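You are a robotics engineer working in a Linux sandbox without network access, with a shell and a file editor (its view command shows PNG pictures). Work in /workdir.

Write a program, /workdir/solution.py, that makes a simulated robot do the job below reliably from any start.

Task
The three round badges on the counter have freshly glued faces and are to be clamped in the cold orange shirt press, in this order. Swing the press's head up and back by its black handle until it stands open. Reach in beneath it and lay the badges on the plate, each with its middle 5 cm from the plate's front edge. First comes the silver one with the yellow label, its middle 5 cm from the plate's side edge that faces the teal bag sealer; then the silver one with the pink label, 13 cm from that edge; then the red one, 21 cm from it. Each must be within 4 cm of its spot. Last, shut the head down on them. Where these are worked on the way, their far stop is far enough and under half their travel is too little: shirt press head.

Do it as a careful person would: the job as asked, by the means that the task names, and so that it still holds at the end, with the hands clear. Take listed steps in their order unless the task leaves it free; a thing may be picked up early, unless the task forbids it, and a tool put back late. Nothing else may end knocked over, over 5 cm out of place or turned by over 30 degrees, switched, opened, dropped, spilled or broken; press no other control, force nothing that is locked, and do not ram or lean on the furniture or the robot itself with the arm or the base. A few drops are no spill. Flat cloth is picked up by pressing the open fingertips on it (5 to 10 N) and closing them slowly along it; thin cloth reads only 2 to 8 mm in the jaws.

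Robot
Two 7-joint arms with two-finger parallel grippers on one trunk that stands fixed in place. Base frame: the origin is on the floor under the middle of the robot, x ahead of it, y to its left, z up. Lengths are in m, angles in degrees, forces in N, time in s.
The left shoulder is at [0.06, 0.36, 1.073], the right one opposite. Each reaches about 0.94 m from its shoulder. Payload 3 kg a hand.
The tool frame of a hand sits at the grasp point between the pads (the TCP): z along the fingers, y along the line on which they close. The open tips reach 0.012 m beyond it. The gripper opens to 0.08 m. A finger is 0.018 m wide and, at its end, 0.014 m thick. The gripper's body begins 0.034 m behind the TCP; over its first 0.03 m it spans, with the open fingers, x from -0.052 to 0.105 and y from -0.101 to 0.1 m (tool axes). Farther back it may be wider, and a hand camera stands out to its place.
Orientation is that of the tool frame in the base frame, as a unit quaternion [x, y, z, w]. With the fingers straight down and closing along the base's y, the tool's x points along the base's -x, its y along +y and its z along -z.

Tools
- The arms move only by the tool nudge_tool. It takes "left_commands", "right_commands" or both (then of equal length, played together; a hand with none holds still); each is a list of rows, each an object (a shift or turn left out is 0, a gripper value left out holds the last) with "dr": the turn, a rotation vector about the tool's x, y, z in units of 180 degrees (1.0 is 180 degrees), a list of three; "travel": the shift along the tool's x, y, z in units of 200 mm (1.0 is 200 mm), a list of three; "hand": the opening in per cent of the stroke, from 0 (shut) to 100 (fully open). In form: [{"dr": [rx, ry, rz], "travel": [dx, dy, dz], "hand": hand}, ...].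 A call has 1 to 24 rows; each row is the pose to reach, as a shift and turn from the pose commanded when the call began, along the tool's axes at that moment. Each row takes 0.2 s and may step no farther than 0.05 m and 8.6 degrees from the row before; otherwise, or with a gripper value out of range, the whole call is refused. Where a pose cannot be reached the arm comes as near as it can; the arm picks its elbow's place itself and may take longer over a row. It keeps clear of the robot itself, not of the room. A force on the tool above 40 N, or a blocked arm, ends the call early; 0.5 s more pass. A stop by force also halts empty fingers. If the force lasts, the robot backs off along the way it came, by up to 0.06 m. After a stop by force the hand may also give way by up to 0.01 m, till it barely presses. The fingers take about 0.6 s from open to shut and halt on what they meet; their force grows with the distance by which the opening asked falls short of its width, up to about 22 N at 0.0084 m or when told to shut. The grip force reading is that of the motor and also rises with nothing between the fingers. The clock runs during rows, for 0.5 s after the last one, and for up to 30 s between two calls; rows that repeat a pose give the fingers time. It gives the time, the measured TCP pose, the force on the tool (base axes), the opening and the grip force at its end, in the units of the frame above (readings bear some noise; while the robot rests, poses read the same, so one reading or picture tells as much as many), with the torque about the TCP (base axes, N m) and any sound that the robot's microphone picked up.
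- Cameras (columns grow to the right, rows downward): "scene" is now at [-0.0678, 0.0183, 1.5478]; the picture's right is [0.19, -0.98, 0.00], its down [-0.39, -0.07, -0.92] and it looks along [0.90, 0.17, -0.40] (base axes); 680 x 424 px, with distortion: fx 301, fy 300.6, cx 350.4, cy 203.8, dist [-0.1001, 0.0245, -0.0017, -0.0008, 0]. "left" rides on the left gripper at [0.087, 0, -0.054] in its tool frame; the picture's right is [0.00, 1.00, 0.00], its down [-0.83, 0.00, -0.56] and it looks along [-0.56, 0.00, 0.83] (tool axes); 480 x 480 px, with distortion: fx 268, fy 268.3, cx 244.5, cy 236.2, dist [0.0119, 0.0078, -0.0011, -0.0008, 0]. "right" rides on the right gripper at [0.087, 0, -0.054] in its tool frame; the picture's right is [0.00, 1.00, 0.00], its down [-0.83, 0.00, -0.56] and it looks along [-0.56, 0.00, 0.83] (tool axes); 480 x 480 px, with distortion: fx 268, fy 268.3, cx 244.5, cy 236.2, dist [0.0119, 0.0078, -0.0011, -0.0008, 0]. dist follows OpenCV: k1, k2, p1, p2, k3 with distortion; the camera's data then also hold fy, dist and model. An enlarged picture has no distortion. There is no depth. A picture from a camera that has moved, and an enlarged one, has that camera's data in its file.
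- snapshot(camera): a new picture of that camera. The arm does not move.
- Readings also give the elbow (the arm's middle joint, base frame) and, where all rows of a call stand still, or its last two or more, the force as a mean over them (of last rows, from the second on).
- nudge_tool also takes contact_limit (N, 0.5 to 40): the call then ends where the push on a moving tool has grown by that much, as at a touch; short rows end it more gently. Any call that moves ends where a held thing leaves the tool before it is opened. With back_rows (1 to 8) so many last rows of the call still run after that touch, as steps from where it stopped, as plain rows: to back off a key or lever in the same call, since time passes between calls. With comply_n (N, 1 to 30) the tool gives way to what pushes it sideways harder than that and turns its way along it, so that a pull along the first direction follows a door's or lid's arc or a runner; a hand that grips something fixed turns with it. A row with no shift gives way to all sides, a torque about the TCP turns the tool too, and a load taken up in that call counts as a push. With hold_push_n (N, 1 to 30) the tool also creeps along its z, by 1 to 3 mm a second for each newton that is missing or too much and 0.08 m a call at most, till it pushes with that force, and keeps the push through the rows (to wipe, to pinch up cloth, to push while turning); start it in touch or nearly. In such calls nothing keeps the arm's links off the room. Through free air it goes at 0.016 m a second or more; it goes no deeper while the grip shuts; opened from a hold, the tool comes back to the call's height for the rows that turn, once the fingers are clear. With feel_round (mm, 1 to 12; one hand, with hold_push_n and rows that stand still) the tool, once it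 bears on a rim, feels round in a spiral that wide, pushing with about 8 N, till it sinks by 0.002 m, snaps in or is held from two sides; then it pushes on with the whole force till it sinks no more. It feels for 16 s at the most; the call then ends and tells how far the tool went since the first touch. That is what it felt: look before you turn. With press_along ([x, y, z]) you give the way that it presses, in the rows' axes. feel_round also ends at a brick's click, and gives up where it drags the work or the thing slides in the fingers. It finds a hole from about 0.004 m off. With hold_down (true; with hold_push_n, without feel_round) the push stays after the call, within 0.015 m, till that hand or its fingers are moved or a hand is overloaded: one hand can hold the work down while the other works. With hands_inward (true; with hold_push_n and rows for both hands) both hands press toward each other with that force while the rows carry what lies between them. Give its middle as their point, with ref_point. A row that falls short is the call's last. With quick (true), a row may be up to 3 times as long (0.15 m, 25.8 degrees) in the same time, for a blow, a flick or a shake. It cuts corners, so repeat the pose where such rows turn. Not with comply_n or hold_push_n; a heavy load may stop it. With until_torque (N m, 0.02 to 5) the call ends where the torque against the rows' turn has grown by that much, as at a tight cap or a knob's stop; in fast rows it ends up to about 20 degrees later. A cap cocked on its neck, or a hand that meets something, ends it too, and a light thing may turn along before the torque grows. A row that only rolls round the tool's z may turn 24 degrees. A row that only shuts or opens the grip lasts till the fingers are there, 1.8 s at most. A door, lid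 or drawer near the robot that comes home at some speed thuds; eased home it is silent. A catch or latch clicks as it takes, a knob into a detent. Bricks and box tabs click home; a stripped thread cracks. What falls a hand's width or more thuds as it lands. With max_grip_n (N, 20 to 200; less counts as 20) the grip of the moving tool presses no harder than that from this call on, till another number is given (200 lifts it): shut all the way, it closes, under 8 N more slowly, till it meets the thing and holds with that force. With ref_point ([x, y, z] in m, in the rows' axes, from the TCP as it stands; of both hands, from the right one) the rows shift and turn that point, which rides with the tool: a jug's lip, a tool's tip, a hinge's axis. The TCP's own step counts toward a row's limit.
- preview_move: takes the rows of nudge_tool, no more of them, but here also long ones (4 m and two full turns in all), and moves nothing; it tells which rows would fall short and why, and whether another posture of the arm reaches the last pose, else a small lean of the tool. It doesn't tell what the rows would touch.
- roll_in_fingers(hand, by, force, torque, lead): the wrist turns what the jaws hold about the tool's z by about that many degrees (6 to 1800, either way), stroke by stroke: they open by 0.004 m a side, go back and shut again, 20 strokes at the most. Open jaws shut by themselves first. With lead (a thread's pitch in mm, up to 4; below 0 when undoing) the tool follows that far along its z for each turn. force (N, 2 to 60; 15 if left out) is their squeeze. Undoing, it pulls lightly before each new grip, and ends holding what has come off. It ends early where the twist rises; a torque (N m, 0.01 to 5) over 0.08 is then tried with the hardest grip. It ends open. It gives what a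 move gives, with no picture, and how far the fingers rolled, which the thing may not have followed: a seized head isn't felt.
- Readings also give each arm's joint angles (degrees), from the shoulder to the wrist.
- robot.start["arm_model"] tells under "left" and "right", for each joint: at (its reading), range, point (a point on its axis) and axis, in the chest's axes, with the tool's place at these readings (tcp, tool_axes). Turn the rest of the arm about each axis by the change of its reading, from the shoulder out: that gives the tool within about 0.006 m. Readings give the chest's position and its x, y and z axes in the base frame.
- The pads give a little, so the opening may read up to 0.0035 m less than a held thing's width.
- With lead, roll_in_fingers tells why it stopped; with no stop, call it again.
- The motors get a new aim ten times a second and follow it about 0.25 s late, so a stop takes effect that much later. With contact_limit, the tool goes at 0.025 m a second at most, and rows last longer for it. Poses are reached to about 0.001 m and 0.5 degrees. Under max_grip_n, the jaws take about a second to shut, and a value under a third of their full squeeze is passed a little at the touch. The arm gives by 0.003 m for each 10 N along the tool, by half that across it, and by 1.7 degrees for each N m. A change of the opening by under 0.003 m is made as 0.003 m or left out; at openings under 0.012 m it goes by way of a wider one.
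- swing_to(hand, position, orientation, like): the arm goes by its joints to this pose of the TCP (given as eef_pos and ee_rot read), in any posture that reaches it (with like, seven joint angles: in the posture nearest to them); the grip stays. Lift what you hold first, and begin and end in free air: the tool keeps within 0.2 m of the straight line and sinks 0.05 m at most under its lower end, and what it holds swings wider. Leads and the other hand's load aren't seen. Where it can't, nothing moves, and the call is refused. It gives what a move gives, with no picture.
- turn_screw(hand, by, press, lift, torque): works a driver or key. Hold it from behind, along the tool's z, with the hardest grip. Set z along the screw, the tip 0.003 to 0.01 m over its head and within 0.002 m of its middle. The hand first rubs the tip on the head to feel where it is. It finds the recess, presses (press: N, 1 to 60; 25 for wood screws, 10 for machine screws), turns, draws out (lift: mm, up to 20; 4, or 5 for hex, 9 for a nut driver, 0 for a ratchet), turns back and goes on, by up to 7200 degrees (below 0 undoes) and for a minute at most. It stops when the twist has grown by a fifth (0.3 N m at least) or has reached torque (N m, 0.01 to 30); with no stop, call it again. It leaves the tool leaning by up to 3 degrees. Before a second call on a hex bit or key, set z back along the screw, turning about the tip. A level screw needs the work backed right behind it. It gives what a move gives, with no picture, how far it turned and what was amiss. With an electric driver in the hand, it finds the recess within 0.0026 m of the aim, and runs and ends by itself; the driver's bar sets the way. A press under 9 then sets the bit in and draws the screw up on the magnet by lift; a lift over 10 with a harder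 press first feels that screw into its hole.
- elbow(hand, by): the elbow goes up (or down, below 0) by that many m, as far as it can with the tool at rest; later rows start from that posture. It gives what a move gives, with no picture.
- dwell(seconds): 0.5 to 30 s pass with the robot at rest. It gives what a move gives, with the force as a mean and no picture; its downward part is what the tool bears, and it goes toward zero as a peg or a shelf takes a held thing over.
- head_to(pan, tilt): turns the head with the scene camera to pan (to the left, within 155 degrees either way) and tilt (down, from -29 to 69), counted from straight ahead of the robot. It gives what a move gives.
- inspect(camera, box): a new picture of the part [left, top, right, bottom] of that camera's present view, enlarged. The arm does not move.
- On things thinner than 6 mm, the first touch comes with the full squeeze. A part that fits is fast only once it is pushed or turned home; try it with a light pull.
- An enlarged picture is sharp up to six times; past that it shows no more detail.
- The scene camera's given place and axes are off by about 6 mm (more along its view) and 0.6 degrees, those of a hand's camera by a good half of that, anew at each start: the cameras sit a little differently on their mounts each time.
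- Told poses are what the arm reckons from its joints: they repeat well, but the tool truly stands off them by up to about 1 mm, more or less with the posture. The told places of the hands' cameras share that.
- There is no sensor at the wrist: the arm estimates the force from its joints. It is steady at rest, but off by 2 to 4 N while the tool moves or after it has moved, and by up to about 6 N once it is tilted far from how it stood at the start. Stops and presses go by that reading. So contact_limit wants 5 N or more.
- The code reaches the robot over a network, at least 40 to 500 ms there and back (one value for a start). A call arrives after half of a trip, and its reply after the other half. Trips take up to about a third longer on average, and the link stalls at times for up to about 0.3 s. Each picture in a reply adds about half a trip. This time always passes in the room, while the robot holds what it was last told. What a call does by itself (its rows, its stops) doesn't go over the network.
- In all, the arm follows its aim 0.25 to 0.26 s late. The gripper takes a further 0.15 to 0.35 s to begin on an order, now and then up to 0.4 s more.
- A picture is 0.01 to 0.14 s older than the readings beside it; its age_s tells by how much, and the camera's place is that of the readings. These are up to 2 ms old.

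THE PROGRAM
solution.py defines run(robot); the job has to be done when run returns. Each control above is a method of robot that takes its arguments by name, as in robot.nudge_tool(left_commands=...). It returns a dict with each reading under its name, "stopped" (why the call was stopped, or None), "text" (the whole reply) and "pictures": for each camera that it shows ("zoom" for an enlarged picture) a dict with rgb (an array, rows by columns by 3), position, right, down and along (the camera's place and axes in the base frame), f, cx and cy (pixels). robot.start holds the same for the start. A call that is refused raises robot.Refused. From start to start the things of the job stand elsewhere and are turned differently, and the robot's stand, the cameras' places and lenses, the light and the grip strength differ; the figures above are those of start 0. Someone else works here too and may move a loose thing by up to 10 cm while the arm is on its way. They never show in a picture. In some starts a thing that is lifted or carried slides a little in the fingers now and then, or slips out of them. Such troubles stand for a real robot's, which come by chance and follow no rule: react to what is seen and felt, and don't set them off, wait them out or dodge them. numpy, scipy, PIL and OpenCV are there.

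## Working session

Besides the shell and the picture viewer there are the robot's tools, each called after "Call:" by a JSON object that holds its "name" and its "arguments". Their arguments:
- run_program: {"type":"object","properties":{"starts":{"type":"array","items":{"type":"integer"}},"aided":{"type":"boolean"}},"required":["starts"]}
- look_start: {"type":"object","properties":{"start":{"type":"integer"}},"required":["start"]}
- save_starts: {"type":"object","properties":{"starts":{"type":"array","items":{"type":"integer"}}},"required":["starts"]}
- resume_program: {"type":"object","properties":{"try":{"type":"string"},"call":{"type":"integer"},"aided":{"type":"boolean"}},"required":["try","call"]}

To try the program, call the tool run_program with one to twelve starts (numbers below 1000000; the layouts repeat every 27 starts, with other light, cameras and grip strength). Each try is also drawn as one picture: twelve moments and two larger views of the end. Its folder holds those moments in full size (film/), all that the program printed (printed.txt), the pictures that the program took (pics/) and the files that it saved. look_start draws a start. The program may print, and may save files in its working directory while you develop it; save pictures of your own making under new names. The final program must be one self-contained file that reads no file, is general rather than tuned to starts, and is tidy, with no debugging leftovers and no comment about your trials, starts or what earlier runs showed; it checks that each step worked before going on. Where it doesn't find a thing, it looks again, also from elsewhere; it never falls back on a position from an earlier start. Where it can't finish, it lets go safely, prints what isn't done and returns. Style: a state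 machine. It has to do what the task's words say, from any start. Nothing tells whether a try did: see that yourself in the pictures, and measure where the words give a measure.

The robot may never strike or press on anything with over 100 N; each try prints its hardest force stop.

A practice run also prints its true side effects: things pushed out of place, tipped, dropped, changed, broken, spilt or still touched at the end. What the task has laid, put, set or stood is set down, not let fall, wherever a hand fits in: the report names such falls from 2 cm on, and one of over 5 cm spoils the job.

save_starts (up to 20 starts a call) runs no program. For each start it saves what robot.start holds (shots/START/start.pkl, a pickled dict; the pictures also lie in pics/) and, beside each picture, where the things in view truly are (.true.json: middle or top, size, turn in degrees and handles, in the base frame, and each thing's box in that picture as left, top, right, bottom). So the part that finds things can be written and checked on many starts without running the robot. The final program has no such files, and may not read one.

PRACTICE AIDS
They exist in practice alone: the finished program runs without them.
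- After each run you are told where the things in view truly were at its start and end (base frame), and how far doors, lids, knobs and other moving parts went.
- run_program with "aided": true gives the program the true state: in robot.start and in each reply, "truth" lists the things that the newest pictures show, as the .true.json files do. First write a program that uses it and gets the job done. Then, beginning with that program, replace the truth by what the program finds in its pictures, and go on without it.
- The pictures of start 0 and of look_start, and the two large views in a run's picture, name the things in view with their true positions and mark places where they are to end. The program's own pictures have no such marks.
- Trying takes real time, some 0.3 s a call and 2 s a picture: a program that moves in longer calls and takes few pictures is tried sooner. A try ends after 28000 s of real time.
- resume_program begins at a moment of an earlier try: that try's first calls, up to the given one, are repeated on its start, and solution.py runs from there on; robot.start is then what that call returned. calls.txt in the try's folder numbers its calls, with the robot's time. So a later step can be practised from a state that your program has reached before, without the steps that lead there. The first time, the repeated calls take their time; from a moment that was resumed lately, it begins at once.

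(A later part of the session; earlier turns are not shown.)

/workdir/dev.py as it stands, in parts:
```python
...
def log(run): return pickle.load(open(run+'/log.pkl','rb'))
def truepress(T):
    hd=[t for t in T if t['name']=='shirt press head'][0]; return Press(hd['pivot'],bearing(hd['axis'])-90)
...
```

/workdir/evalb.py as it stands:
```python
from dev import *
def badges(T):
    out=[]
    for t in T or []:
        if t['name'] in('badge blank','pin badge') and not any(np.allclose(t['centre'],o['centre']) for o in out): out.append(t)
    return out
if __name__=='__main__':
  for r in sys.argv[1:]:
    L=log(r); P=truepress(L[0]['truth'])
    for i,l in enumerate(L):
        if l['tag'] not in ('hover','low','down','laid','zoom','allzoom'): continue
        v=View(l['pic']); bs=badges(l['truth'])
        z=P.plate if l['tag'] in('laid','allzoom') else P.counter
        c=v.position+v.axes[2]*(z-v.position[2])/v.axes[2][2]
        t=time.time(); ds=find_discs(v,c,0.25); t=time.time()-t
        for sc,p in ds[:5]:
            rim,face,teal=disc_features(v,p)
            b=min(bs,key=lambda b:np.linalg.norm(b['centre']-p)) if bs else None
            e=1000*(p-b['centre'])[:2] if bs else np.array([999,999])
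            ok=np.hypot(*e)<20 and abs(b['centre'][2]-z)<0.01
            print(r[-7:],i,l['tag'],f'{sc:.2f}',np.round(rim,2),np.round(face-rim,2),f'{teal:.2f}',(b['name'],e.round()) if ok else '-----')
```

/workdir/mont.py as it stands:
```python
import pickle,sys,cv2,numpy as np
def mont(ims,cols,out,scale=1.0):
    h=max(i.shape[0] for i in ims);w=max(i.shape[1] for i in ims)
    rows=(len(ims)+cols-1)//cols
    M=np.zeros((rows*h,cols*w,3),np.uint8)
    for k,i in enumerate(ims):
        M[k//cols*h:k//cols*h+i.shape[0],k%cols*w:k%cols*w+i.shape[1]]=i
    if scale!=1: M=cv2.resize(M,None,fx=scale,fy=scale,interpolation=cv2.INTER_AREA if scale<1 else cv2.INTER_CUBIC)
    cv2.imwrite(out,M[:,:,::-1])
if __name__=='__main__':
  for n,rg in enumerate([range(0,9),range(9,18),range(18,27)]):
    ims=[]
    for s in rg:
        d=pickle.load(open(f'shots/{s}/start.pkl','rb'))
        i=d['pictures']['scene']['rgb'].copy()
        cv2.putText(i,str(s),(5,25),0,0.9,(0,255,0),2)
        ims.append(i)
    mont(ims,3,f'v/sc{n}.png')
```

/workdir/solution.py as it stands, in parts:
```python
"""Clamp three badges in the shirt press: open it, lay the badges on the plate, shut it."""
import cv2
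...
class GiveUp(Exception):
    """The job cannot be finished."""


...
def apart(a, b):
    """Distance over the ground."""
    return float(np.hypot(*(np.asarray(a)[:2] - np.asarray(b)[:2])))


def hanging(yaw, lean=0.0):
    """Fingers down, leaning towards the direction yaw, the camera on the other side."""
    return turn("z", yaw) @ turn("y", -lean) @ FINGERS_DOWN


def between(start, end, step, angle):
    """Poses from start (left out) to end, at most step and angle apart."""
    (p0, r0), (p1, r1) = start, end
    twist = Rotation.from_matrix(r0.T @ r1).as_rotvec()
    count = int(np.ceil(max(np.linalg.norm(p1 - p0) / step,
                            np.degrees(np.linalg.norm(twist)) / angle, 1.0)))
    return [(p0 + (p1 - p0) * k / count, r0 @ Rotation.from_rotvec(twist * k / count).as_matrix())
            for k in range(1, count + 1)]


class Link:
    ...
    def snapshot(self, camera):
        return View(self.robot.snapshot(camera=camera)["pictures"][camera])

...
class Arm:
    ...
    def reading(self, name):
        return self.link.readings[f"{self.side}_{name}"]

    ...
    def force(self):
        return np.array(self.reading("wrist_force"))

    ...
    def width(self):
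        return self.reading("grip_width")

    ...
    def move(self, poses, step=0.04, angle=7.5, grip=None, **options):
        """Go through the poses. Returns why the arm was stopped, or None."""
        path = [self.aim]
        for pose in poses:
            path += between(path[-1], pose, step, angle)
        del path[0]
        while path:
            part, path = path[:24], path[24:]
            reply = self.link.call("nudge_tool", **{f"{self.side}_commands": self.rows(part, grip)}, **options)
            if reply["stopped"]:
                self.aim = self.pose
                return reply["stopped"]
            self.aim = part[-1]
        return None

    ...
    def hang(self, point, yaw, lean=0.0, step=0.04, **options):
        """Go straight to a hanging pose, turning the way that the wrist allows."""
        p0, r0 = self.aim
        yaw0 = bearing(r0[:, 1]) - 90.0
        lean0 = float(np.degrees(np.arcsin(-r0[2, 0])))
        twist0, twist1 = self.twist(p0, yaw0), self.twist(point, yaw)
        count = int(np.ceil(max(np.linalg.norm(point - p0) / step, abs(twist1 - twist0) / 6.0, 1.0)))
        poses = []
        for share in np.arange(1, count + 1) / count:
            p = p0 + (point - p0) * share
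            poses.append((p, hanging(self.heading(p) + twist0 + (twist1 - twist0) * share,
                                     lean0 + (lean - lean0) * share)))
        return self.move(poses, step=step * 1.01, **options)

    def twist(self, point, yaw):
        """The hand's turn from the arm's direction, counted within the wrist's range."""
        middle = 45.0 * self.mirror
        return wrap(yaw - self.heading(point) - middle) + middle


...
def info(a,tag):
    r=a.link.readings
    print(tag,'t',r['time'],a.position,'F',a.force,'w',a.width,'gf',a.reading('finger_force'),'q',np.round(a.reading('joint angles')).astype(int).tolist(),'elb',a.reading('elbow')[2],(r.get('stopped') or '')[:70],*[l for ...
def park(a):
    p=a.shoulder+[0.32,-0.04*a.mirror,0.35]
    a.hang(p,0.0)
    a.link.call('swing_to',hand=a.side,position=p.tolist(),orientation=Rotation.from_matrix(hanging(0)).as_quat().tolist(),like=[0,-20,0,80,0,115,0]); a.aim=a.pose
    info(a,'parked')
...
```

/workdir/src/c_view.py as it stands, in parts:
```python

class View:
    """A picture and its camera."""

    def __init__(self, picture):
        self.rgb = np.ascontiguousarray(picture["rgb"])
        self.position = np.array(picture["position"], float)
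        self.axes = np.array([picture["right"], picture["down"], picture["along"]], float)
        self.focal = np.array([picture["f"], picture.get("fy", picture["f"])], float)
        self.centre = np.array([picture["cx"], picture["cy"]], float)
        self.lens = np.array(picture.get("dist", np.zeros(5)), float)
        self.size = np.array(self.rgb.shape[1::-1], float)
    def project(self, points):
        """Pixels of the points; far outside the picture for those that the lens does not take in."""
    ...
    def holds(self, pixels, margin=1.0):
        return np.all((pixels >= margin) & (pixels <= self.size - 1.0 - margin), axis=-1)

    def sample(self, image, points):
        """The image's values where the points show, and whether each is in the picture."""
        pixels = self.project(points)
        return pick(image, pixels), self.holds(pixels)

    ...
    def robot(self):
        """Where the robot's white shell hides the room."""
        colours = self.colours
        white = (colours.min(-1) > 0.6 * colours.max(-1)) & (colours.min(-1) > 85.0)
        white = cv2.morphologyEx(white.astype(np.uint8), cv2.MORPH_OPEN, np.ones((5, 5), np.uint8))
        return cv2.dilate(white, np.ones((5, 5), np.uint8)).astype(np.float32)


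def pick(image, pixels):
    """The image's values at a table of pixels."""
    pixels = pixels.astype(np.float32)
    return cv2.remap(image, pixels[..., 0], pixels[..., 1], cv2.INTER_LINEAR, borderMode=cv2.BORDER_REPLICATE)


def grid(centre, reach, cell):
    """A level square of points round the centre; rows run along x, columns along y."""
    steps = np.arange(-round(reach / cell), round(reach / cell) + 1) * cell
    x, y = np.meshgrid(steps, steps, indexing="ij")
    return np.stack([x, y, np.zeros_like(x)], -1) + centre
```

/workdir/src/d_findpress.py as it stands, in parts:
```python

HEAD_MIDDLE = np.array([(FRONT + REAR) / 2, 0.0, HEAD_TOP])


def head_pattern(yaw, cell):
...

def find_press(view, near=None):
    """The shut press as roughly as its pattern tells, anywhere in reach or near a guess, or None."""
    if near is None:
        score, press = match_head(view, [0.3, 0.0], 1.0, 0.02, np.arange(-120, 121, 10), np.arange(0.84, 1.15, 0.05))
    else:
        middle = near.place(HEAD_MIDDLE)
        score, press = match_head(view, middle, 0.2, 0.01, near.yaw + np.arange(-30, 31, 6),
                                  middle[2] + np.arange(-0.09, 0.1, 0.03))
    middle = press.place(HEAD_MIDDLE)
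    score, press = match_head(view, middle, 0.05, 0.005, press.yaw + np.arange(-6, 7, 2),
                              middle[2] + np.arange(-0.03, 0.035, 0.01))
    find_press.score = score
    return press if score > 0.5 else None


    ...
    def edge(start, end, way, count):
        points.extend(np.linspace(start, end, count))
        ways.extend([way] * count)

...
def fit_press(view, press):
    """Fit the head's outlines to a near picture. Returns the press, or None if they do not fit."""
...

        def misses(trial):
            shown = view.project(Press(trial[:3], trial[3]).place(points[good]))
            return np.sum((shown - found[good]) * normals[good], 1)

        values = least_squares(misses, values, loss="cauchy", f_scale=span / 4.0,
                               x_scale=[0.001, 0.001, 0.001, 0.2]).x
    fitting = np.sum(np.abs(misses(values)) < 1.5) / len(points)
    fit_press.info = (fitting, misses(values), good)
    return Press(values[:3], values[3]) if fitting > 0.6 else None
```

```bash
cd /workdir && cp -r src src_old && cat > src/a_motion.py <<'E'
"""Clamp three badges in the shirt press: open it, lay the badges on the plate, shut it."""
from collections import Counter, namedtuple
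from functools import cached_property

import cv2
import numpy as np
from scipy.optimize import least_squares
from scipy.spatial.transform import Rotation

UP = np.array([0.0, 0.0, 1.0])

# The robot (metres, degrees, newtons).
SHOULDERS = {"left": np.array([0.06, 0.36, 1.073]), "right": np.array([0.06, -0.36, 1.073])}
MIRROR = {"left": -1.0, "right": 1.0}
FINGERS_DOWN = np.diag([-1.0, 1.0, -1.0])
TIP, FINGER_HALF_WIDTH = 0.012, 0.009
FINGER_OUT = 0.047              # middle of an open finger from the TCP
WRIST = (0.207, 0.088)          # wrist centre behind the TCP, and beside the tool's axis
ARM_SPAN = (0.235, 0.705)       # shoulder to wrist centre, folded and nearly stretched
TWIST_RANGE = (-100.0, 190.0)   # turn of the hanging right hand from its arm's direction
REST_JOINTS = [0, -20, 0, 80, 0, 115, 0]
OPEN, SHUT = 100, 0
# Balls that stand for the gripper's body, its camera and the wrist: place in the tool frame, and radius.
HAND = np.array([[0.0, across, -0.056, 0.023] for across in (-0.08, -0.04, 0.0, 0.04, 0.08)]
                + [[0.0, across, -0.09, 0.03] for across in (-0.07, 0.0, 0.07)]
                + [[0.0, 0.0, behind, 0.055] for behind in (-0.14, -0.19, -0.235)]
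                + [[0.088, 0.0, -0.064, 0.022], [-0.035, 0.0, -0.062, 0.02]])

# The press, in its own axes: from the hinge backwards, to the left, and up.
BAR = np.array([-0.375, 0.0, 0.053])
BAR_RADIUS, POST = 0.010, 0.080
FRONT, REAR, HALF_WIDTH = -0.434, -0.056, 0.197
HEAD_TOP, HEAD_UNDER, PLATE_TOP, COUNTER = -0.010, -0.045, -0.045, -0.120
PLATE = (-0.428, -0.068, 0.190)     # front, rear and half width of the plate
LABEL = (-0.314, -0.273, 0.061)     # the same of the warning label
HINGE_ARM = (-0.221, 0.086)         # front and half width of the black arm that carries the head
BASE_BOX = np.array([[-0.48, -HALF_WIDTH, COUNTER - 0.1], [0.05, HALF_WIDTH, PLATE_TOP]])
HEAD_BOX = np.array([[FRONT, -HALF_WIDTH, HEAD_UNDER], [0.0, HALF_WIDTH, BAR[2]]])
FAR_STOP = 55.0
LANE, ASIDE = -0.378, 0.33          # a hanging hand clears the open head before the one or beyond the other
TRAVEL_HEIGHT = 0.05

# The badges, in their order, with the distance of each from the plate's side edge.
BADGES = {"yellow": 0.05, "pink": 0.13, "red": 0.21}
FROM_FRONT = 0.05
BADGE_RADIUS, RIM_HEIGHT, FACE_HEIGHT = 0.029, 0.002, 0.008
LIFT = 0.025                        # a badge is carried this high over the counter and the plate
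ON_SPOT = 0.02


class GiveUp(Exception):
    """The job cannot be finished."""


# Geometry

def sin(degrees):
    return np.sin(np.radians(degrees))


def cos(degrees):
    return np.cos(np.radians(degrees))


def turn(axis, degrees):
    return Rotation.from_euler(axis, degrees, degrees=True).as_matrix()


def wrap(degrees):
    return (degrees + 180.0) % 360.0 - 180.0


def bearing(vector):
    return float(np.degrees(np.arctan2(vector[1], vector[0])))


def direction(degrees):
    """The level unit vector, or vectors, with this bearing."""
    return np.stack([cos(degrees), sin(degrees), 0.0 * degrees], -1)


def apart(a, b):
    """Distance over the ground."""
    return np.linalg.norm(np.subtract(a, b)[..., :2], axis=-1)


def at_height(point, height):
    return np.array([point[0], point[1], height])


def grid(centre, reach, cell):
    """A level square of points round the centre; rows run along x, columns along y."""
    steps = np.arange(-round(reach / cell), round(reach / cell) + 1) * cell
    x, y = np.meshgrid(steps, steps, indexing="ij")
    return np.stack([x, y, np.zeros_like(x)], -1) + centre


def box_distance(points, box):
    return np.linalg.norm(points - np.clip(points, *box), axis=-1)


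def hanging(yaw, lean=0.0):
    """Fingers down, leaning towards the direction yaw, the camera on the other side."""
    return turn("z", yaw) @ turn("y", -lean) @ FINGERS_DOWN


def touch_height(lean):
    """How high the TCP of a hanging hand is over a surface that its fingertips touch."""
    return TIP * cos(lean) + FINGER_HALF_WIDTH * abs(sin(lean))


def between(start, end, step, angle=7.5):
    """Poses from start (left out) to end, at most step and angle apart."""
    (p0, r0), (p1, r1) = start, end
    twist = Rotation.from_matrix(r0.T @ r1).as_rotvec()
    count = int(np.ceil(max(np.linalg.norm(p1 - p0) / step, np.degrees(np.linalg.norm(twist)) / angle, 1.0)))
    return [(p0 + (p1 - p0) * k / count, r0 @ Rotation.from_rotvec(twist * k / count).as_matrix())
            for k in range(1, count + 1)]


# The robot

class Link:
    """The robot's controls, its newest readings and its newest scene picture."""

    def __init__(self, robot):
        self.robot = robot
        self.readings = robot.start
        self.scene = View(robot.start["pictures"]["scene"])

    def call(self, control, **arguments):
        self.readings = getattr(self.robot, control)(**arguments)
        return self.readings

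    def snapshot(self, camera):
        return View(self.robot.snapshot(camera=camera)["pictures"][camera])

    def turn_head(self, pan, tilt):
        self.call("head_to", pan=float(np.clip(pan, -150.0, 150.0)), tilt=float(np.clip(tilt, -25.0, 65.0)))
        self.scene = self.snapshot("scene")
        return self.scene

    def watch(self, points):
        """An enlarged scene picture that takes in the points."""
        points = np.reshape(points, (-1, 3))
        if not self.scene.holds(self.scene.project(points), 10.0).all():
            way = points.mean(0) - self.scene.position
            self.turn_head(bearing(way), np.degrees(np.arctan2(-way[2], np.hypot(way[0], way[1]))))
        pixels = self.scene.project(points)
        box = np.clip([pixels.min(0) - 10.0, pixels.max(0) + 10.0], 0.0, self.scene.size)
        return View(self.robot.inspect(camera="scene", box=[int(edge) for edge in box.ravel()])["pictures"]["zoom"])


class Arm:
    """One arm, moved by poses (place and axes of the tool) in the base frame."""

    def __init__(self, link, side):
        self.link, self.side = link, side
        self.shoulder, self.mirror = SHOULDERS[side], MIRROR[side]
        self.rest = self.shoulder + [0.32, -0.04 * self.mirror, 0.35]
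        self.aim = self.pose

    def reading(self, name):
        return np.array(self.link.readings[f"{self.side}_{name}"])

    @property
    def pose(self):
        return self.reading("eef_pos"), Rotation.from_quat(self.reading("ee_rot")).as_matrix()

    @property
    def yaw(self):
        return bearing(self.aim[1][:, 1]) - 90.0

    @property
    def lean(self):
        return float(np.degrees(np.arcsin(-self.aim[1][2, 0])))

    @property
    def holds_badge(self):
        return abs(self.reading("grip_width") - 2.0 * BADGE_RADIUS) < 0.009

    def heading(self, point):
        return bearing(point - self.shoulder)

    def twist(self, point, yaw):
        """The hand's turn from the arm's direction, counted within the wrist's range."""
        middle = np.mean(TWIST_RANGE) * self.mirror
        return wrap(yaw - self.heading(point) - middle) + middle

    def stretch(self, point, frame):
        """How far the wrist's centre is from the shoulder in this pose."""
        x, y, z = (point - self.shoulder) @ frame
        return float(np.hypot(np.hypot(x, y) - WRIST[1], z - WRIST[0]))

    def within_reach(self, point, frame):
        """The pose, drawn back towards the shoulder as far as is needed to reach it."""
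        outward = direction(self.heading(point))
        while self.stretch(point, frame) > ARM_SPAN[1] and apart(point, self.shoulder) > 0.3:
            point = point - 0.002 * outward
        return point, frame

    def rows(self, poses, grip):
        p0, r0 = self.aim
        rows = [{"travel": (r0.T @ (p - p0) / 0.2).tolist(),
                 "dr": (Rotation.from_matrix(r0.T @ r).as_rotvec() / np.pi).tolist()} for p, r in poses]
        return rows if grip is None else [dict(row, hand=grip) for row in rows]

    def move(self, poses, step=0.04, grip=None, **options):
        """Go through the poses. Returns why the arm was stopped, or None."""
        path = [self.aim]
        for pose in poses:
            path += between(path[-1], pose, step)
        for first in range(1, len(path), 24):
            part = between(self.aim, path[first], 0.049, 8.4) + path[first + 1:first + 24]
            for rows in filter(None, (part[:-24], part[-24:])):
                reply = self.link.call("nudge_tool", **{f"{self.side}_commands": self.rows(rows, grip)}, **options)
                self.aim = self.pose if reply["stopped"] or self.fell_short(rows[-1]) else rows[-1]
                if reply["stopped"]:
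                    return reply["stopped"]
        return None

    def fell_short(self, pose):
        """Whether the tool stands off the pose although nothing pushes it."""
        off = len(between(self.pose, pose, 0.003, 1.5)) > 1
        return off and np.linalg.norm(self.reading("wrist_force")) < 10.0

    def shift(self, offset, **options):
        return self.move([(self.aim[0] + offset, self.aim[1])], **options)

    def set_grip(self, opening):
        return self.move([self.aim] * 4, grip=opening)

    def hang(self, point, yaw, lean=0.0, step=0.04, **options):
        """Go straight to a hanging pose, turning the way that the wrist allows."""
        start = np.r_[self.aim[0], self.twist(self.aim[0], self.yaw), self.lean]
        end = np.r_[point, self.twist(point, yaw), lean]
        count = int(np.ceil(max(np.linalg.norm((end - start)[:3]) / step, abs(end[3] - start[3]) / 6.0, 1.0)))
        poses = [self.within_reach(way[:3], hanging(self.heading(way[:3]) + way[3], way[4]))
                 for way in np.linspace(start, end, count + 1)[1:]]
        return self.move(poses, step=step * 1.1, **options)

    def feel_down(self, height):
        """Lower the hand gently to the touch. Returns how far above the expected height that came."""
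        point, frame = self.aim
        self.move([(at_height(point, height + 0.012), frame)], step=0.015)
        for limit in (6.0, 9.0):
            self.move([(at_height(point, height - 0.012), frame)], step=0.0015, contact_limit=limit)
            if self.pose[0][2] < height + 0.005:
                break
        return self.pose[0][2] - height

    def park(self):
        """Hold the open hand up before the shoulder, with the elbow up."""
        self.hang(self.rest, 0.0, grip=OPEN)
        if np.abs(self.reading("joint angles") - REST_JOINTS)[[2, 4]].max() > 30.0:
            self.link.call("swing_to", hand=self.side, position=self.rest.tolist(), like=REST_JOINTS,
                           orientation=Rotation.from_matrix(hanging(0.0)).as_quat().tolist())
            self.aim = self.pose
E
cat > src/b_press.py <<'E'


# The press and its handle

class Press:
    """Where the press stands: the middle of its hinge, and the direction from its front to its back."""

    def __init__(self, hinge, yaw):
        self.hinge, self.yaw = np.array(hinge, float), float(yaw)
        self.axes = turn("z", self.yaw)
        self.counter, self.plate = self.hinge[2] + COUNTER, self.hinge[2] + PLATE_TOP

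    def place(self, local, angle=0.0):
        """Base-frame place of points of the press, or of its head when that is open by angle."""
        return self.hinge + np.asarray(local, float) @ (self.axes @ turn("y", angle)).T

    def local(self, points):
        return (points - self.hinge) @ self.axes

    def angle_at(self, bar):
        """How far the head is open when its handle's bar is at this place."""
        along, _, rise = self.local(bar)
        return float(np.degrees(np.arctan2(rise, -along) - np.arctan2(BAR[2], -BAR[0])))

    def over_plate(self, point):
        along, across, _ = self.local(point)
        return PLATE[0] < along < PLATE[1] and abs(across) < PLATE[2]

    def beneath(self, point):
        """The place on the plate, or else on the counter, straight under the point."""
        return at_height(point, self.plate if self.over_plate(point) else self.counter)

    def gate(self, point):
        """The place at travelling height from which a hand goes down to the point."""
        along, across, rise = self.local(point)
        return self.place([min(along, LANE) if abs(across) < ASIDE else along, across, max(rise, TRAVEL_HEIGHT)])

    def corners(self, start, goal):
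        """The places that lead from one gate to another round the front of the open head."""
        ends = self.local(np.array([start, goal]))
        if ends[:, 1].min() >= ASIDE or ends[:, 1].max() <= -ASIDE:
            return []
        return [self.place([LANE, np.sign(across) * ASIDE, rise])
                for along, across, rise in ends if along > LANE and abs(across) >= ASIDE]

    def gap(self, points, frame):
        """The least room between the hand, at any of these places, and the open press or the counter."""
        balls = self.local(np.array(points)[:, None] + HAND[:, :3] @ frame.T)
        gaps = np.minimum(box_distance(balls, BASE_BOX), box_distance(balls @ turn("y", FAR_STOP), HEAD_BOX))
        return float(np.min(np.minimum(gaps, balls[..., 2] - COUNTER) - HAND[:, 3]))


class Hook:
    """One way for a hand to bear on the handle's bar while the head swings.

    pitch is a table of the head's angles and the fingers' angles to the head's normal, roll turns the
    jaws from along the bar, along is the TCP's place along the bar, and bar is the bar's place above
    the TCP and beyond it. The hand comes and goes lower by slack, with its jaws at the given opening.
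    """

    def __init__(self, arm, press, pitch, roll, along, bar, slack, opening=OPEN):
        self.arm, self.press, self.pitch, self.slack, self.opening = arm, press, pitch, slack, opening
        self.roll, self.along = turn("z", -roll * arm.mirror), along * arm.mirror
        self.bar = np.array([bar[0], 0.0, bar[1]])
        self.yaw, self.lean = (90.0, 0.0) if abs(roll) > 45.0 else (179.0, -20.0)

    def pose(self, angle, below=0.0, out=0.0):
        frame = hanging(self.press.yaw + 180.0, angle - np.interp(angle, *self.pitch))
        bar = self.press.place(BAR + [0.0, self.along, 0.0], angle)
        return bar - frame @ (self.bar + [below, 0.0, out]), frame @ self.roll

    @property
    def angle(self):
        """How far the head is open, by the hand's place."""
        point, frame = self.arm.pose
        return self.press.angle_at(point + frame @ self.roll.T @ self.bar)

    def arc(self, start, end, pace):
        count = int(max(1, np.ceil(abs(end - start) / pace)))
        return [self.pose(angle) for angle in np.linspace(start, end, count + 1)[1:]]

    def stand_off(self, angle):
        """A hanging pose in free air before and above the bar: place, yaw and lean."""
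        offset = self.press.axes @ [-0.1 - 0.12 * sin(angle), 0.0, 0.14 * cos(angle)]
        return self.press.place(BAR, angle) + offset, self.press.yaw + self.yaw * self.arm.mirror, self.lean

    def come(self, angle, out=0.0):
        """Bring the hand to the bar. Returns whether it got there unhindered."""
        return not (self.arm.hang(*self.stand_off(angle), grip=self.opening)
                    or self.arm.move([self.pose(angle, self.slack, 0.075)])
                    or self.arm.move([self.pose(angle, self.slack, out)], step=0.015))

    def feel_palm(self, angle):
        """Go on till the palm meets the bar, and count the bar's place from that touch."""
        if self.arm.move([self.pose(angle, self.slack, -0.02)], step=0.002, contact_limit=7.0):
            point, frame = self.pose(angle, self.slack)
            self.bar[2] += np.clip((point - self.arm.pose[0]) @ frame[:, 2] + 0.009, -0.01, 0.01)
        self.arm.move([self.pose(angle, self.slack, -0.004)])
        self.arm.move([self.pose(angle, -0.001, -0.004)], step=0.005)

    def raise_head(self, pace):
        """Lift in strokes, each as far as the arm's force allows, and creep up to the far stop."""
        stalls = 0
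        for _ in range(90):
            before = self.angle
            if before < FAR_STOP - 11.0:
                arc = self.arc(before, FAR_STOP - 5.0, np.interp(before, [0.0, 30.0], pace))
            elif before < FAR_STOP - 4.0:
                arc = self.arc(before, FAR_STOP - 0.5, 1.0)
            else:
                arc = self.arc(before, min(before + 4.5, FAR_STOP + 3.5), 0.2)
            stopped = self.arm.move(arc, step=0.049)
            stalls = stalls + 1 if self.angle < before + 0.1 else 0
            if (stopped and self.angle > FAR_STOP - 0.7) or stalls > (0 if before > FAR_STOP - 5.0 else 3):
                return

    def lower_head(self):
        """Swing the head down, and ease it home till it bears on the badges."""
        for _ in range(30):
            if self.angle > 5.0:
                self.arm.move(self.arc(self.angle, 4.0, 1.7))
        for limit in (12.0, 25.0, 40.0):
            self.arm.move(self.arc(self.angle, -2.5, 0.3), contact_limit=limit)
            if self.angle < 1.3:
                return

    def leave(self):
        """Take the hand off the bar and park it."""
        angle = float(np.clip(self.angle, 0.0, FAR_STOP))
        point, yaw, lean = self.stand_off(angle)
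        self.arm.set_grip(self.opening)
        self.arm.move([self.pose(angle, self.slack)], step=0.01)
        self.arm.move([self.pose(angle, self.slack, 0.08)])
        self.arm.move([(point, hanging(yaw, lean))])
        self.arm.park()
E
python - <<'E'
import re
s=open('/workdir/src/c_view.py').read()
s=s[:s.index('\n\ndef grid(')]
s=s.replace('\n\nclass View:','\n\n# Pictures\n\nclass View:',1)
open('/workdir/src/c_view.py','w').write(s)
s=open('/workdir/src/d_findpress.py').read()
s=s.replace("    find_press.score = score\n","").replace("    fit_press.info = (fitting, misses(values), good)\n","")
s=s.replace('\n\nHEAD_MIDDLE =','\n\n# Finding the press and the sealer\n\nHEAD_MIDDLE =',1)
s+='''

def head_angle(link, press):
    """How far the head is open, to a few degrees, by its orange front edge over the dark underside."""
    angles = np.arange(0.0, FAR_STOP + 6.0)
    paint, shade = (np.array([press.place(np.linspace([FRONT, -0.17, rise], [FRONT, 0.17, rise], 35), angle)
                              for angle in angles]) for rise in (HEAD_TOP - 0.004, HEAD_UNDER - 0.002))
    view = link.watch(paint)
    contrast = view.sample(view.orange, paint)[0] - view.sample(view.orange, shade)[0]
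    return float(angles[np.percentile(contrast, 70, axis=1).argmax()])


def sealer_side(view, press):
    """1 or -1 as the largest teal thing on the counter stands to the left or right of the press, or None."""
    local = grid([0.0, 0.0, COUNTER + 0.04], 1.0, 0.01)
    tones, inside = view.sample(view.tones, press.place(local))
    teal = (tones[..., 1] < -0.35) & (tones[..., 2] > -0.3) & inside & (np.abs(local[..., 0] + 0.15) < 0.35)
    _, patches = cv2.connectedComponents(teal.astype(np.uint8))
    cells = np.bincount(patches[teal], minlength=1)
    return float(np.sign(local[patches == cells.argmax(), 1].mean())) if cells.max() > 200 else None
'''
open('/workdir/src/d_findpress.py','w').write(s)
E
cat > src/e_findbadge.py <<'E'


# Finding the badges

def find_discs(view, centre, reach):
    """Round outlines of a badge's size on the level surface round the centre: clearness and place."""
    points = grid(centre + RIM_HEIGHT * UP, reach + 0.04, 0.001)
    tones, inside = view.sample(view.tones, points)
    tones = cv2.GaussianBlur(tones * np.float32([0.6, 1.0, 1.0]), (0, 0), 1.0)
    along_x, along_y = np.gradient(tones, axis=(0, 1))
    xx, yy, xy = (np.sum(a * b, -1) for a, b in ((along_x, along_x), (along_y, along_y), (along_x, along_y)))
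    weight = (inside / (xx + yy + 0.03 ** 2)).astype(np.float32)
    offsets = grid(np.zeros(3), BADGE_RADIUS + 0.005, 0.001)
    ring = np.exp(-0.5 * ((apart(offsets, 0.0) - BADGE_RADIUS) / 0.001) ** 2)
    ring /= ring.sum()
    double = 2.0 * np.arctan2(offsets[..., 1], offsets[..., 0])
    score = cv2.filter2D((xx - yy) * weight, -1, ring * np.cos(double))
    score += cv2.filter2D(2.0 * xy * weight, -1, ring * np.sin(double))
    score[:35], score[-35:], score[:, :35], score[:, -35:] = 0.0, 0.0, 0.0, 0.0
    peaks = np.argwhere((score > 0.4) & (score == cv2.dilate(score, np.ones((41, 41), np.uint8))))
    return [(float(score[row, column]), points[row, column] - RIM_HEIGHT * UP) for row, column in peaks]


def disc_tones(view, place):
    """The tones of a disc's rim, and how those of the brighter half of its middle differ from them."""
    ways = direction(np.arange(0.0, 360.0, 10.0))
    rim, face = (view.sample(view.tones, place + height * UP + np.multiply.outer(radii, ways))[0].reshape(-1, 3)
                 for height, radii in ((0.004, [0.021, 0.023, 0.025]), (FACE_HEIGHT, [0.003, 0.006, 0.009, 0.011])))
    rim = np.median(rim, 0)
    return rim, np.median(face[face[:, 0] >= np.median(face[:, 0])], 0) - rim


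def name_disc(view, place):
    """Which badge a disc is, by the colours of its rim and its label, or None."""
    (_, rim_red, _), (_, redder, bluer) = disc_tones(view, place)
    if rim_red > 0.95 and redder < -0.3:
        return "red"
    if rim_red < 0.65 and bluer < -0.6:
        return "yellow"
    if rim_red < 0.55 and redder > 0.13 and bluer > 0.05:
        return "pink"
    return None


def find_badges(view, press, centre, reach, known):
    """The places of the badges that show round the centre, on the counter or the plate, by their names.

    A clear disc whose colours are lost in the shade counts as the badge known to lie just there.
    """
    discs = [(score, place) for level in (press.counter, press.plate)
             for score, place in find_discs(view, at_height(centre, level), reach)
             if press.over_plate(place) == (level == press.plate)]
    found = {}
    for score, place in sorted(discs, key=lambda disc: -disc[0]):
        there = [name for name in known if score > 0.5 and np.linalg.norm(known[name] - place) < 0.015]
        name = name_disc(view, place) or next(iter(there), None)
        if name:
            found.setdefault(name, place)
    return found


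class Room:
    """How much bare surface there is round a badge's place, by the other badges and by a picture of it."""

    REACH, CELL = 0.16, 0.002

    def __init__(self, place, others, view=None):
        points = grid(place, self.REACH, self.CELL)
        taken = np.zeros(points.shape[:2], np.uint8)
        if view is not None:
            tones, inside = view.sample(view.tones, points)
            warmth = tones[..., 1] - tones[..., 2]
            around = inside & (np.abs(apart(points, place) - 0.075) < 0.04)
            taken[around & (warmth < 0.45 * np.percentile(warmth[around], 60))] = 1
            taken = cv2.morphologyEx(taken, cv2.MORPH_OPEN, np.ones((3, 3), np.uint8))
        for other in others:
            taken[np.linalg.norm(points - other, axis=-1) < BADGE_RADIUS] = 1
        self.corner = points[0, 0]
        self.distances = np.minimum(cv2.distanceTransform(1 - taken, cv2.DIST_L2, 5) * self.CELL, self.REACH)

    def at(self, points):
        """The distance of each point from the nearest thing."""
        return pick(self.distances, (np.atleast_2d(points) - self.corner)[None, :, 1::-1] / self.CELL)[0]
E
cat > src/f_plan.py <<'E'


# Choosing how to take a badge

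Plan = namedtuple("Plan", "arm lean pick_yaw lay_yaw")


def best_yaw(arm, press, place, lean, room, shunned=()):
    """The cost and the yaw of the roomiest way for the hand to stand over a badge's place with this lean."""
    low = place + touch_height(lean) * UP
    high = low + LIFT * UP
    options = [(np.inf, None)]
    for twist in np.arange(TWIST_RANGE[0], TWIST_RANGE[1] + 1.0, 5.0):
        yaw = arm.heading(place) + twist * arm.mirror
        frame = hanging(yaw, lean)
        stretches = arm.stretch(low, frame), arm.stretch(high, frame)
        if min(stretches) < ARM_SPAN[0] or max(stretches) > ARM_SPAN[1]:
            continue
        gap = press.gap([low, high, press.gate(low)], frame)
        if gap < 0.006:
            continue
        fingers = room.at(place + np.outer([FINGER_OUT, -FINGER_OUT], frame[:, 1])).min()
        body = room.at(place + np.outer([0.09, -0.09], frame[:, 1])).min()
        flaws = [(0.04 - fingers) / 0.008, (0.02 - body) / 0.02, (0.025 - gap) / 0.008, abs(twist) / 90.0,
                 abs(lean) / 14.0, (max(stretches) - ARM_SPAN[1] + 0.025) / 0.02]
        flaws += [(35.0 - abs(wrap(2.0 * (yaw - other))) / 2.0) / 8.0 for other in shunned]
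        options.append((float(np.sum(np.maximum(flaws, 0.0) ** 2)), yaw))
    return min(options, key=lambda option: option[0])


def plan_move(arms, press, place, room, spot, spot_room, shunned):
    """The best arm and grasp for taking a badge from its place to its spot, or None.

    The lean is the same at both ends, so that the badge stays level. The first arm is preferred.
    """
    options = [(np.inf, None)]
    for rank, arm in enumerate(arms):
        for lean in np.arange(-40.0, 25.0, 4.0):
            pick_cost, pick_yaw = best_yaw(arm, press, place, lean, room, shunned)
            if pick_yaw is not None:
                lay_cost, lay_yaw = best_yaw(arm, press, spot, lean, spot_room)
                options.append((pick_cost + lay_cost + 2.0 * rank, Plan(arm, lean, pick_yaw, lay_yaw)))
    return min(options, key=lambda option: option[0])[1]


def way_out(place, room):
    """The slide that frees a badge from a thing that may overhang it, or None if it lies free."""
    if room.at(place)[0] > BADGE_RADIUS + 0.012:
        return None
    slides = 0.025 * direction(np.arange(0.0, 360.0, 15.0))
    return slides[room.at(place + slides).argmax()]
E
cat > src/g_job.py <<'E'


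# The job

class Job:
    """The state machine: each state does one step, checks it, and returns the state that follows."""

    TRIES = {"find_press": 2, "measure_press": 4, "open_press": 3, "shut_press": 5}
    BADGE_TRIES = 25

    def __init__(self, robot):
        self.link = Link(robot)
        self.arms = [Arm(self.link, side) for side in SHOULDERS]    # the one at work comes first
        self.tries = Counter()
        self.press = None
        self.side = None        # the side of the press that faces the sealer
        self.angle = 0.0        # how far the head is open
        self.places = {}        # where each badge was last seen
        self.laid = []          # the badges that lie on their spots, in their order
        self.plan = self.room = None
        self.misses = []        # place and yaw of each grasp that failed
        self.trail = []         # the way that the held badge has come
        self.opened = self.shut = False

    def run(self):
        state = self.find_press
        while state:
            self.tries[state.__name__] += 1
            if self.tries[state.__name__] > self.TRIES.get(state.__name__, self.BADGE_TRIES):
                raise GiveUp(f"the step '{state.__name__}' keeps failing")
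            state = state()

    @property
    def arm(self):
        return self.arms[0]

    @property
    def badge(self):
        """The badge whose turn it is."""
        return list(BADGES)[len(self.laid)]

    def spot(self, name):
        return self.press.place([PLATE[0] + FROM_FRONT, self.side * (PLATE[2] - BADGES[name]), PLATE_TOP])

    def others(self):
        return [place for name, place in self.places.items() if name != self.badge]

    def handle(self):
        """The arm that works the handle, and whether the press stands close before its shoulder."""
        bar = self.press.place(BAR)
        arm = min(self.arms, key=lambda arm: apart(bar, arm.shoulder))
        return arm, apart(bar, arm.shoulder) < 0.5

    # Moving about the open press

    def travel(self, gate, yaw, lean=0.0):
        """Take the empty hand up to travelling height, and round the open head to a gate."""
        arm = self.arm
        start = self.press.gate(arm.aim[0])
        if np.linalg.norm(start - arm.aim[0]) > 0.02:
            arm.hang(start, arm.yaw, arm.lean, step=0.03)
        for corner in self.press.corners(start, gate):
            arm.hang(corner, arm.heading(corner), grip=OPEN)
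        return arm.hang(gate, yaw, lean, grip=OPEN)

    def park(self):
        if np.linalg.norm(self.arm.aim[0] - self.arm.rest) > 0.02:
            self.travel(self.arm.rest, 0.0)
            self.arm.park()

    def use(self, arm):
        if arm is not self.arm:
            self.park()
            self.arms.reverse()

    def look(self, view, centre, reach):
        seen = find_badges(view, self.press, centre, reach, self.places)
        self.places.update(seen)
        return seen

    def look_from_above(self, place):
        """Hover over a place. Returns the hand's picture and the badges that it shows."""
        yaw, lean = self.arm.heading(place), 0.0
        if self.press.over_plate(place) and abs(wrap(self.press.yaw - yaw)) < 90.0:
            yaw = self.press.yaw
        elif apart(place, self.arm.shoulder) > 0.78:
            lean = 12.0
        self.travel(self.press.gate(place - 0.02 * direction(yaw)), yaw, lean)
        view = self.link.snapshot(self.arm.side)
        return view, self.look(view, place, 0.2)

    def look_from_afar(self, centre, reach):
        return self.look(self.link.watch(grid(centre, reach, reach)), centre, reach)

    def set_down(self):
        """Lower the held badge onto the surface beneath. Returns whether nothing was in its way."""
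        height = self.press.beneath(self.arm.aim[0])[2] + touch_height(self.arm.lean) + 0.001
        return self.arm.feel_down(height) < 0.005

    def let_go(self):
        self.arm.set_grip(OPEN)
        self.arm.shift(LIFT * UP, step=0.015)
        self.trail = []

    # States

    def find_press(self):
        self.press = find_press(self.link.scene) if self.tries["find_press"] == 1 else None
        for arm in self.arms:
            arm.park()
        for pan in (0.0, -50.0, 50.0, -100.0, 100.0):
            self.press = self.press or find_press(self.link.turn_head(pan, 32.0))
        if self.press is None:
            raise GiveUp("the shirt press is nowhere to be seen")
        self.arms.sort(key=lambda arm: apart(self.press.place(BAR), arm.shoulder))
        return self.measure_press

    def measure_press(self):
        """Fit the press's outlines from just above its handle."""
        for offset in ([-0.01, 0.0, 0.16], [-0.04, 0.03, 0.19], [0.0, -0.03, 0.21]):
            self.arm.hang(self.press.place(BAR + offset), self.press.yaw)
            view = self.link.snapshot(self.arm.side)
            rough = find_press(view, self.press) or self.press
            fitted = fit_press(view, rough)
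            moved = np.linalg.norm((fitted or rough).place(BAR) - self.press.place(BAR))
            self.press = fitted or rough
            if fitted and moved < 0.04:
                return self.open_press if self.side else self.find_sealer
        return self.find_press

    def find_sealer(self):
        self.side = sealer_side(self.link.scene, self.press)
        for across in (0.6, -0.6):
            if self.side is None:
                self.arm.park()
                view = self.link.watch(grid(self.press.place([-0.15, across, COUNTER]), 0.4, 0.4))
                self.side = sealer_side(view, self.press)
        if self.side is None:
            raise GiveUp("the bag sealer is nowhere to be seen")
        return self.open_press

    def open_press(self):
        """Hook the bar from below: by a rolled fingertip from afar, in the crook of a finger from close by."""
        arm, close = self.handle()
        if close:
            hook = Hook(arm, self.press, ([0, 20, 55], [22, 50, 67]), -90.0, 0.0, (-0.041, -0.0165), 0.021)
            if hook.come(self.angle, 0.01):
                hook.feel_palm(self.angle)
                hook.raise_head((1.5, 2.5))
        else:
            hook = Hook(arm, self.press, ([0, 42, 55], [66, 68, 87]), 19.0, -0.078, (0.006, 0.0), 0.011)
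            if hook.come(self.angle, -0.003):
                hook.raise_head((3.0, 3.0))
        felt = min(hook.angle, FAR_STOP)
        hook.leave()
        seen = head_angle(self.link, self.press)
        self.angle = felt if abs(seen - felt) < 6.0 else seen
        if self.angle > FAR_STOP - 4.0:
            self.opened = True
            return self.next_badge
        if self.angle < 6.0:
            self.angle = 0.0
            return self.measure_press
        return self.open_press

    def next_badge(self):
        if len(self.laid) == len(BADGES):
            return self.shut_press
        return self.examine_badge if self.badge in self.places else self.search_badge

    def search_badge(self):
        """Look over the counter and the plate with the scene camera, then with a hand."""
        self.park()
        for across in (0.5, 0.0, 0.95, -0.5):
            if self.badge in self.look_from_afar(self.press.place([-0.3, across * self.side, COUNTER]), 0.3):
                return self.examine_badge
        for across in (0.1, 0.35, 0.6, 0.85, -0.1, -0.35):
            place = self.press.beneath(self.press.place([-0.33, across * self.side, 0.0]))
            self.use(min(self.arms, key=lambda arm: apart(place, arm.shoulder)))
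            if self.badge in self.look_from_above(place)[1]:
                return self.examine_badge
        raise GiveUp(f"the {self.badge} badge is nowhere to be seen")

    def choose_grasp(self, view=None):
        place, spot = self.press.beneath(self.places[self.badge]), self.spot(self.badge)
        self.room = Room(place, self.others(), None if self.press.over_plate(place) else view)
        shunned = [yaw for where, yaw in self.misses if apart(where, place) < 0.015]
        self.plan = plan_move(self.arms, self.press, place, self.room, spot, Room(spot, self.others()), shunned)

    def examine_badge(self):
        """See the badge from above, with what lies round it, and choose the grasp."""
        place = self.places[self.badge]
        self.choose_grasp()
        self.use(self.plan.arm if self.plan else min(self.arms, key=lambda arm: apart(place, arm.shoulder)))
        view, seen = self.look_from_above(place)
        if self.badge not in seen:
            del self.places[self.badge]
            return self.search_badge
        if apart(seen[self.badge], place) > 0.04:
            return self.examine_badge
        self.choose_grasp(view)
        if self.plan is None:
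            raise GiveUp(f"no hand can get at the {self.badge} badge")
        return self.grasp_badge

    def grasp_badge(self):
        """Look once more from close by, feel for the surface, and take the badge by its rim."""
        arm, lean, yaw, _ = self.plan
        place = self.press.beneath(self.places[self.badge])
        height = place[2] + touch_height(lean)
        self.use(arm)
        self.travel(self.press.gate(place), yaw, lean)
        if arm.hang(at_height(place, height + LIFT), yaw, lean, step=0.025):
            self.misses.append((place, yaw))
            return self.examine_badge
        seen = self.look(self.link.snapshot(arm.side), place, 0.12).get(self.badge)
        if seen is None or apart(seen, place) > 0.015:
            return self.examine_badge
        arm.move([(at_height(seen, height + LIFT), hanging(yaw, lean))])
        high = arm.feel_down(height)
        arm.shift(0.001 * UP)
        if high < 0.008:
            arm.set_grip(SHUT)
        if not arm.holds_badge:
            self.misses.append((place, yaw))
            self.let_go()
            return self.examine_badge
        self.press = Press(self.press.hinge + high * UP, self.press.yaw)
        self.trail = [(arm.aim[0] + LIFT * UP, yaw)]
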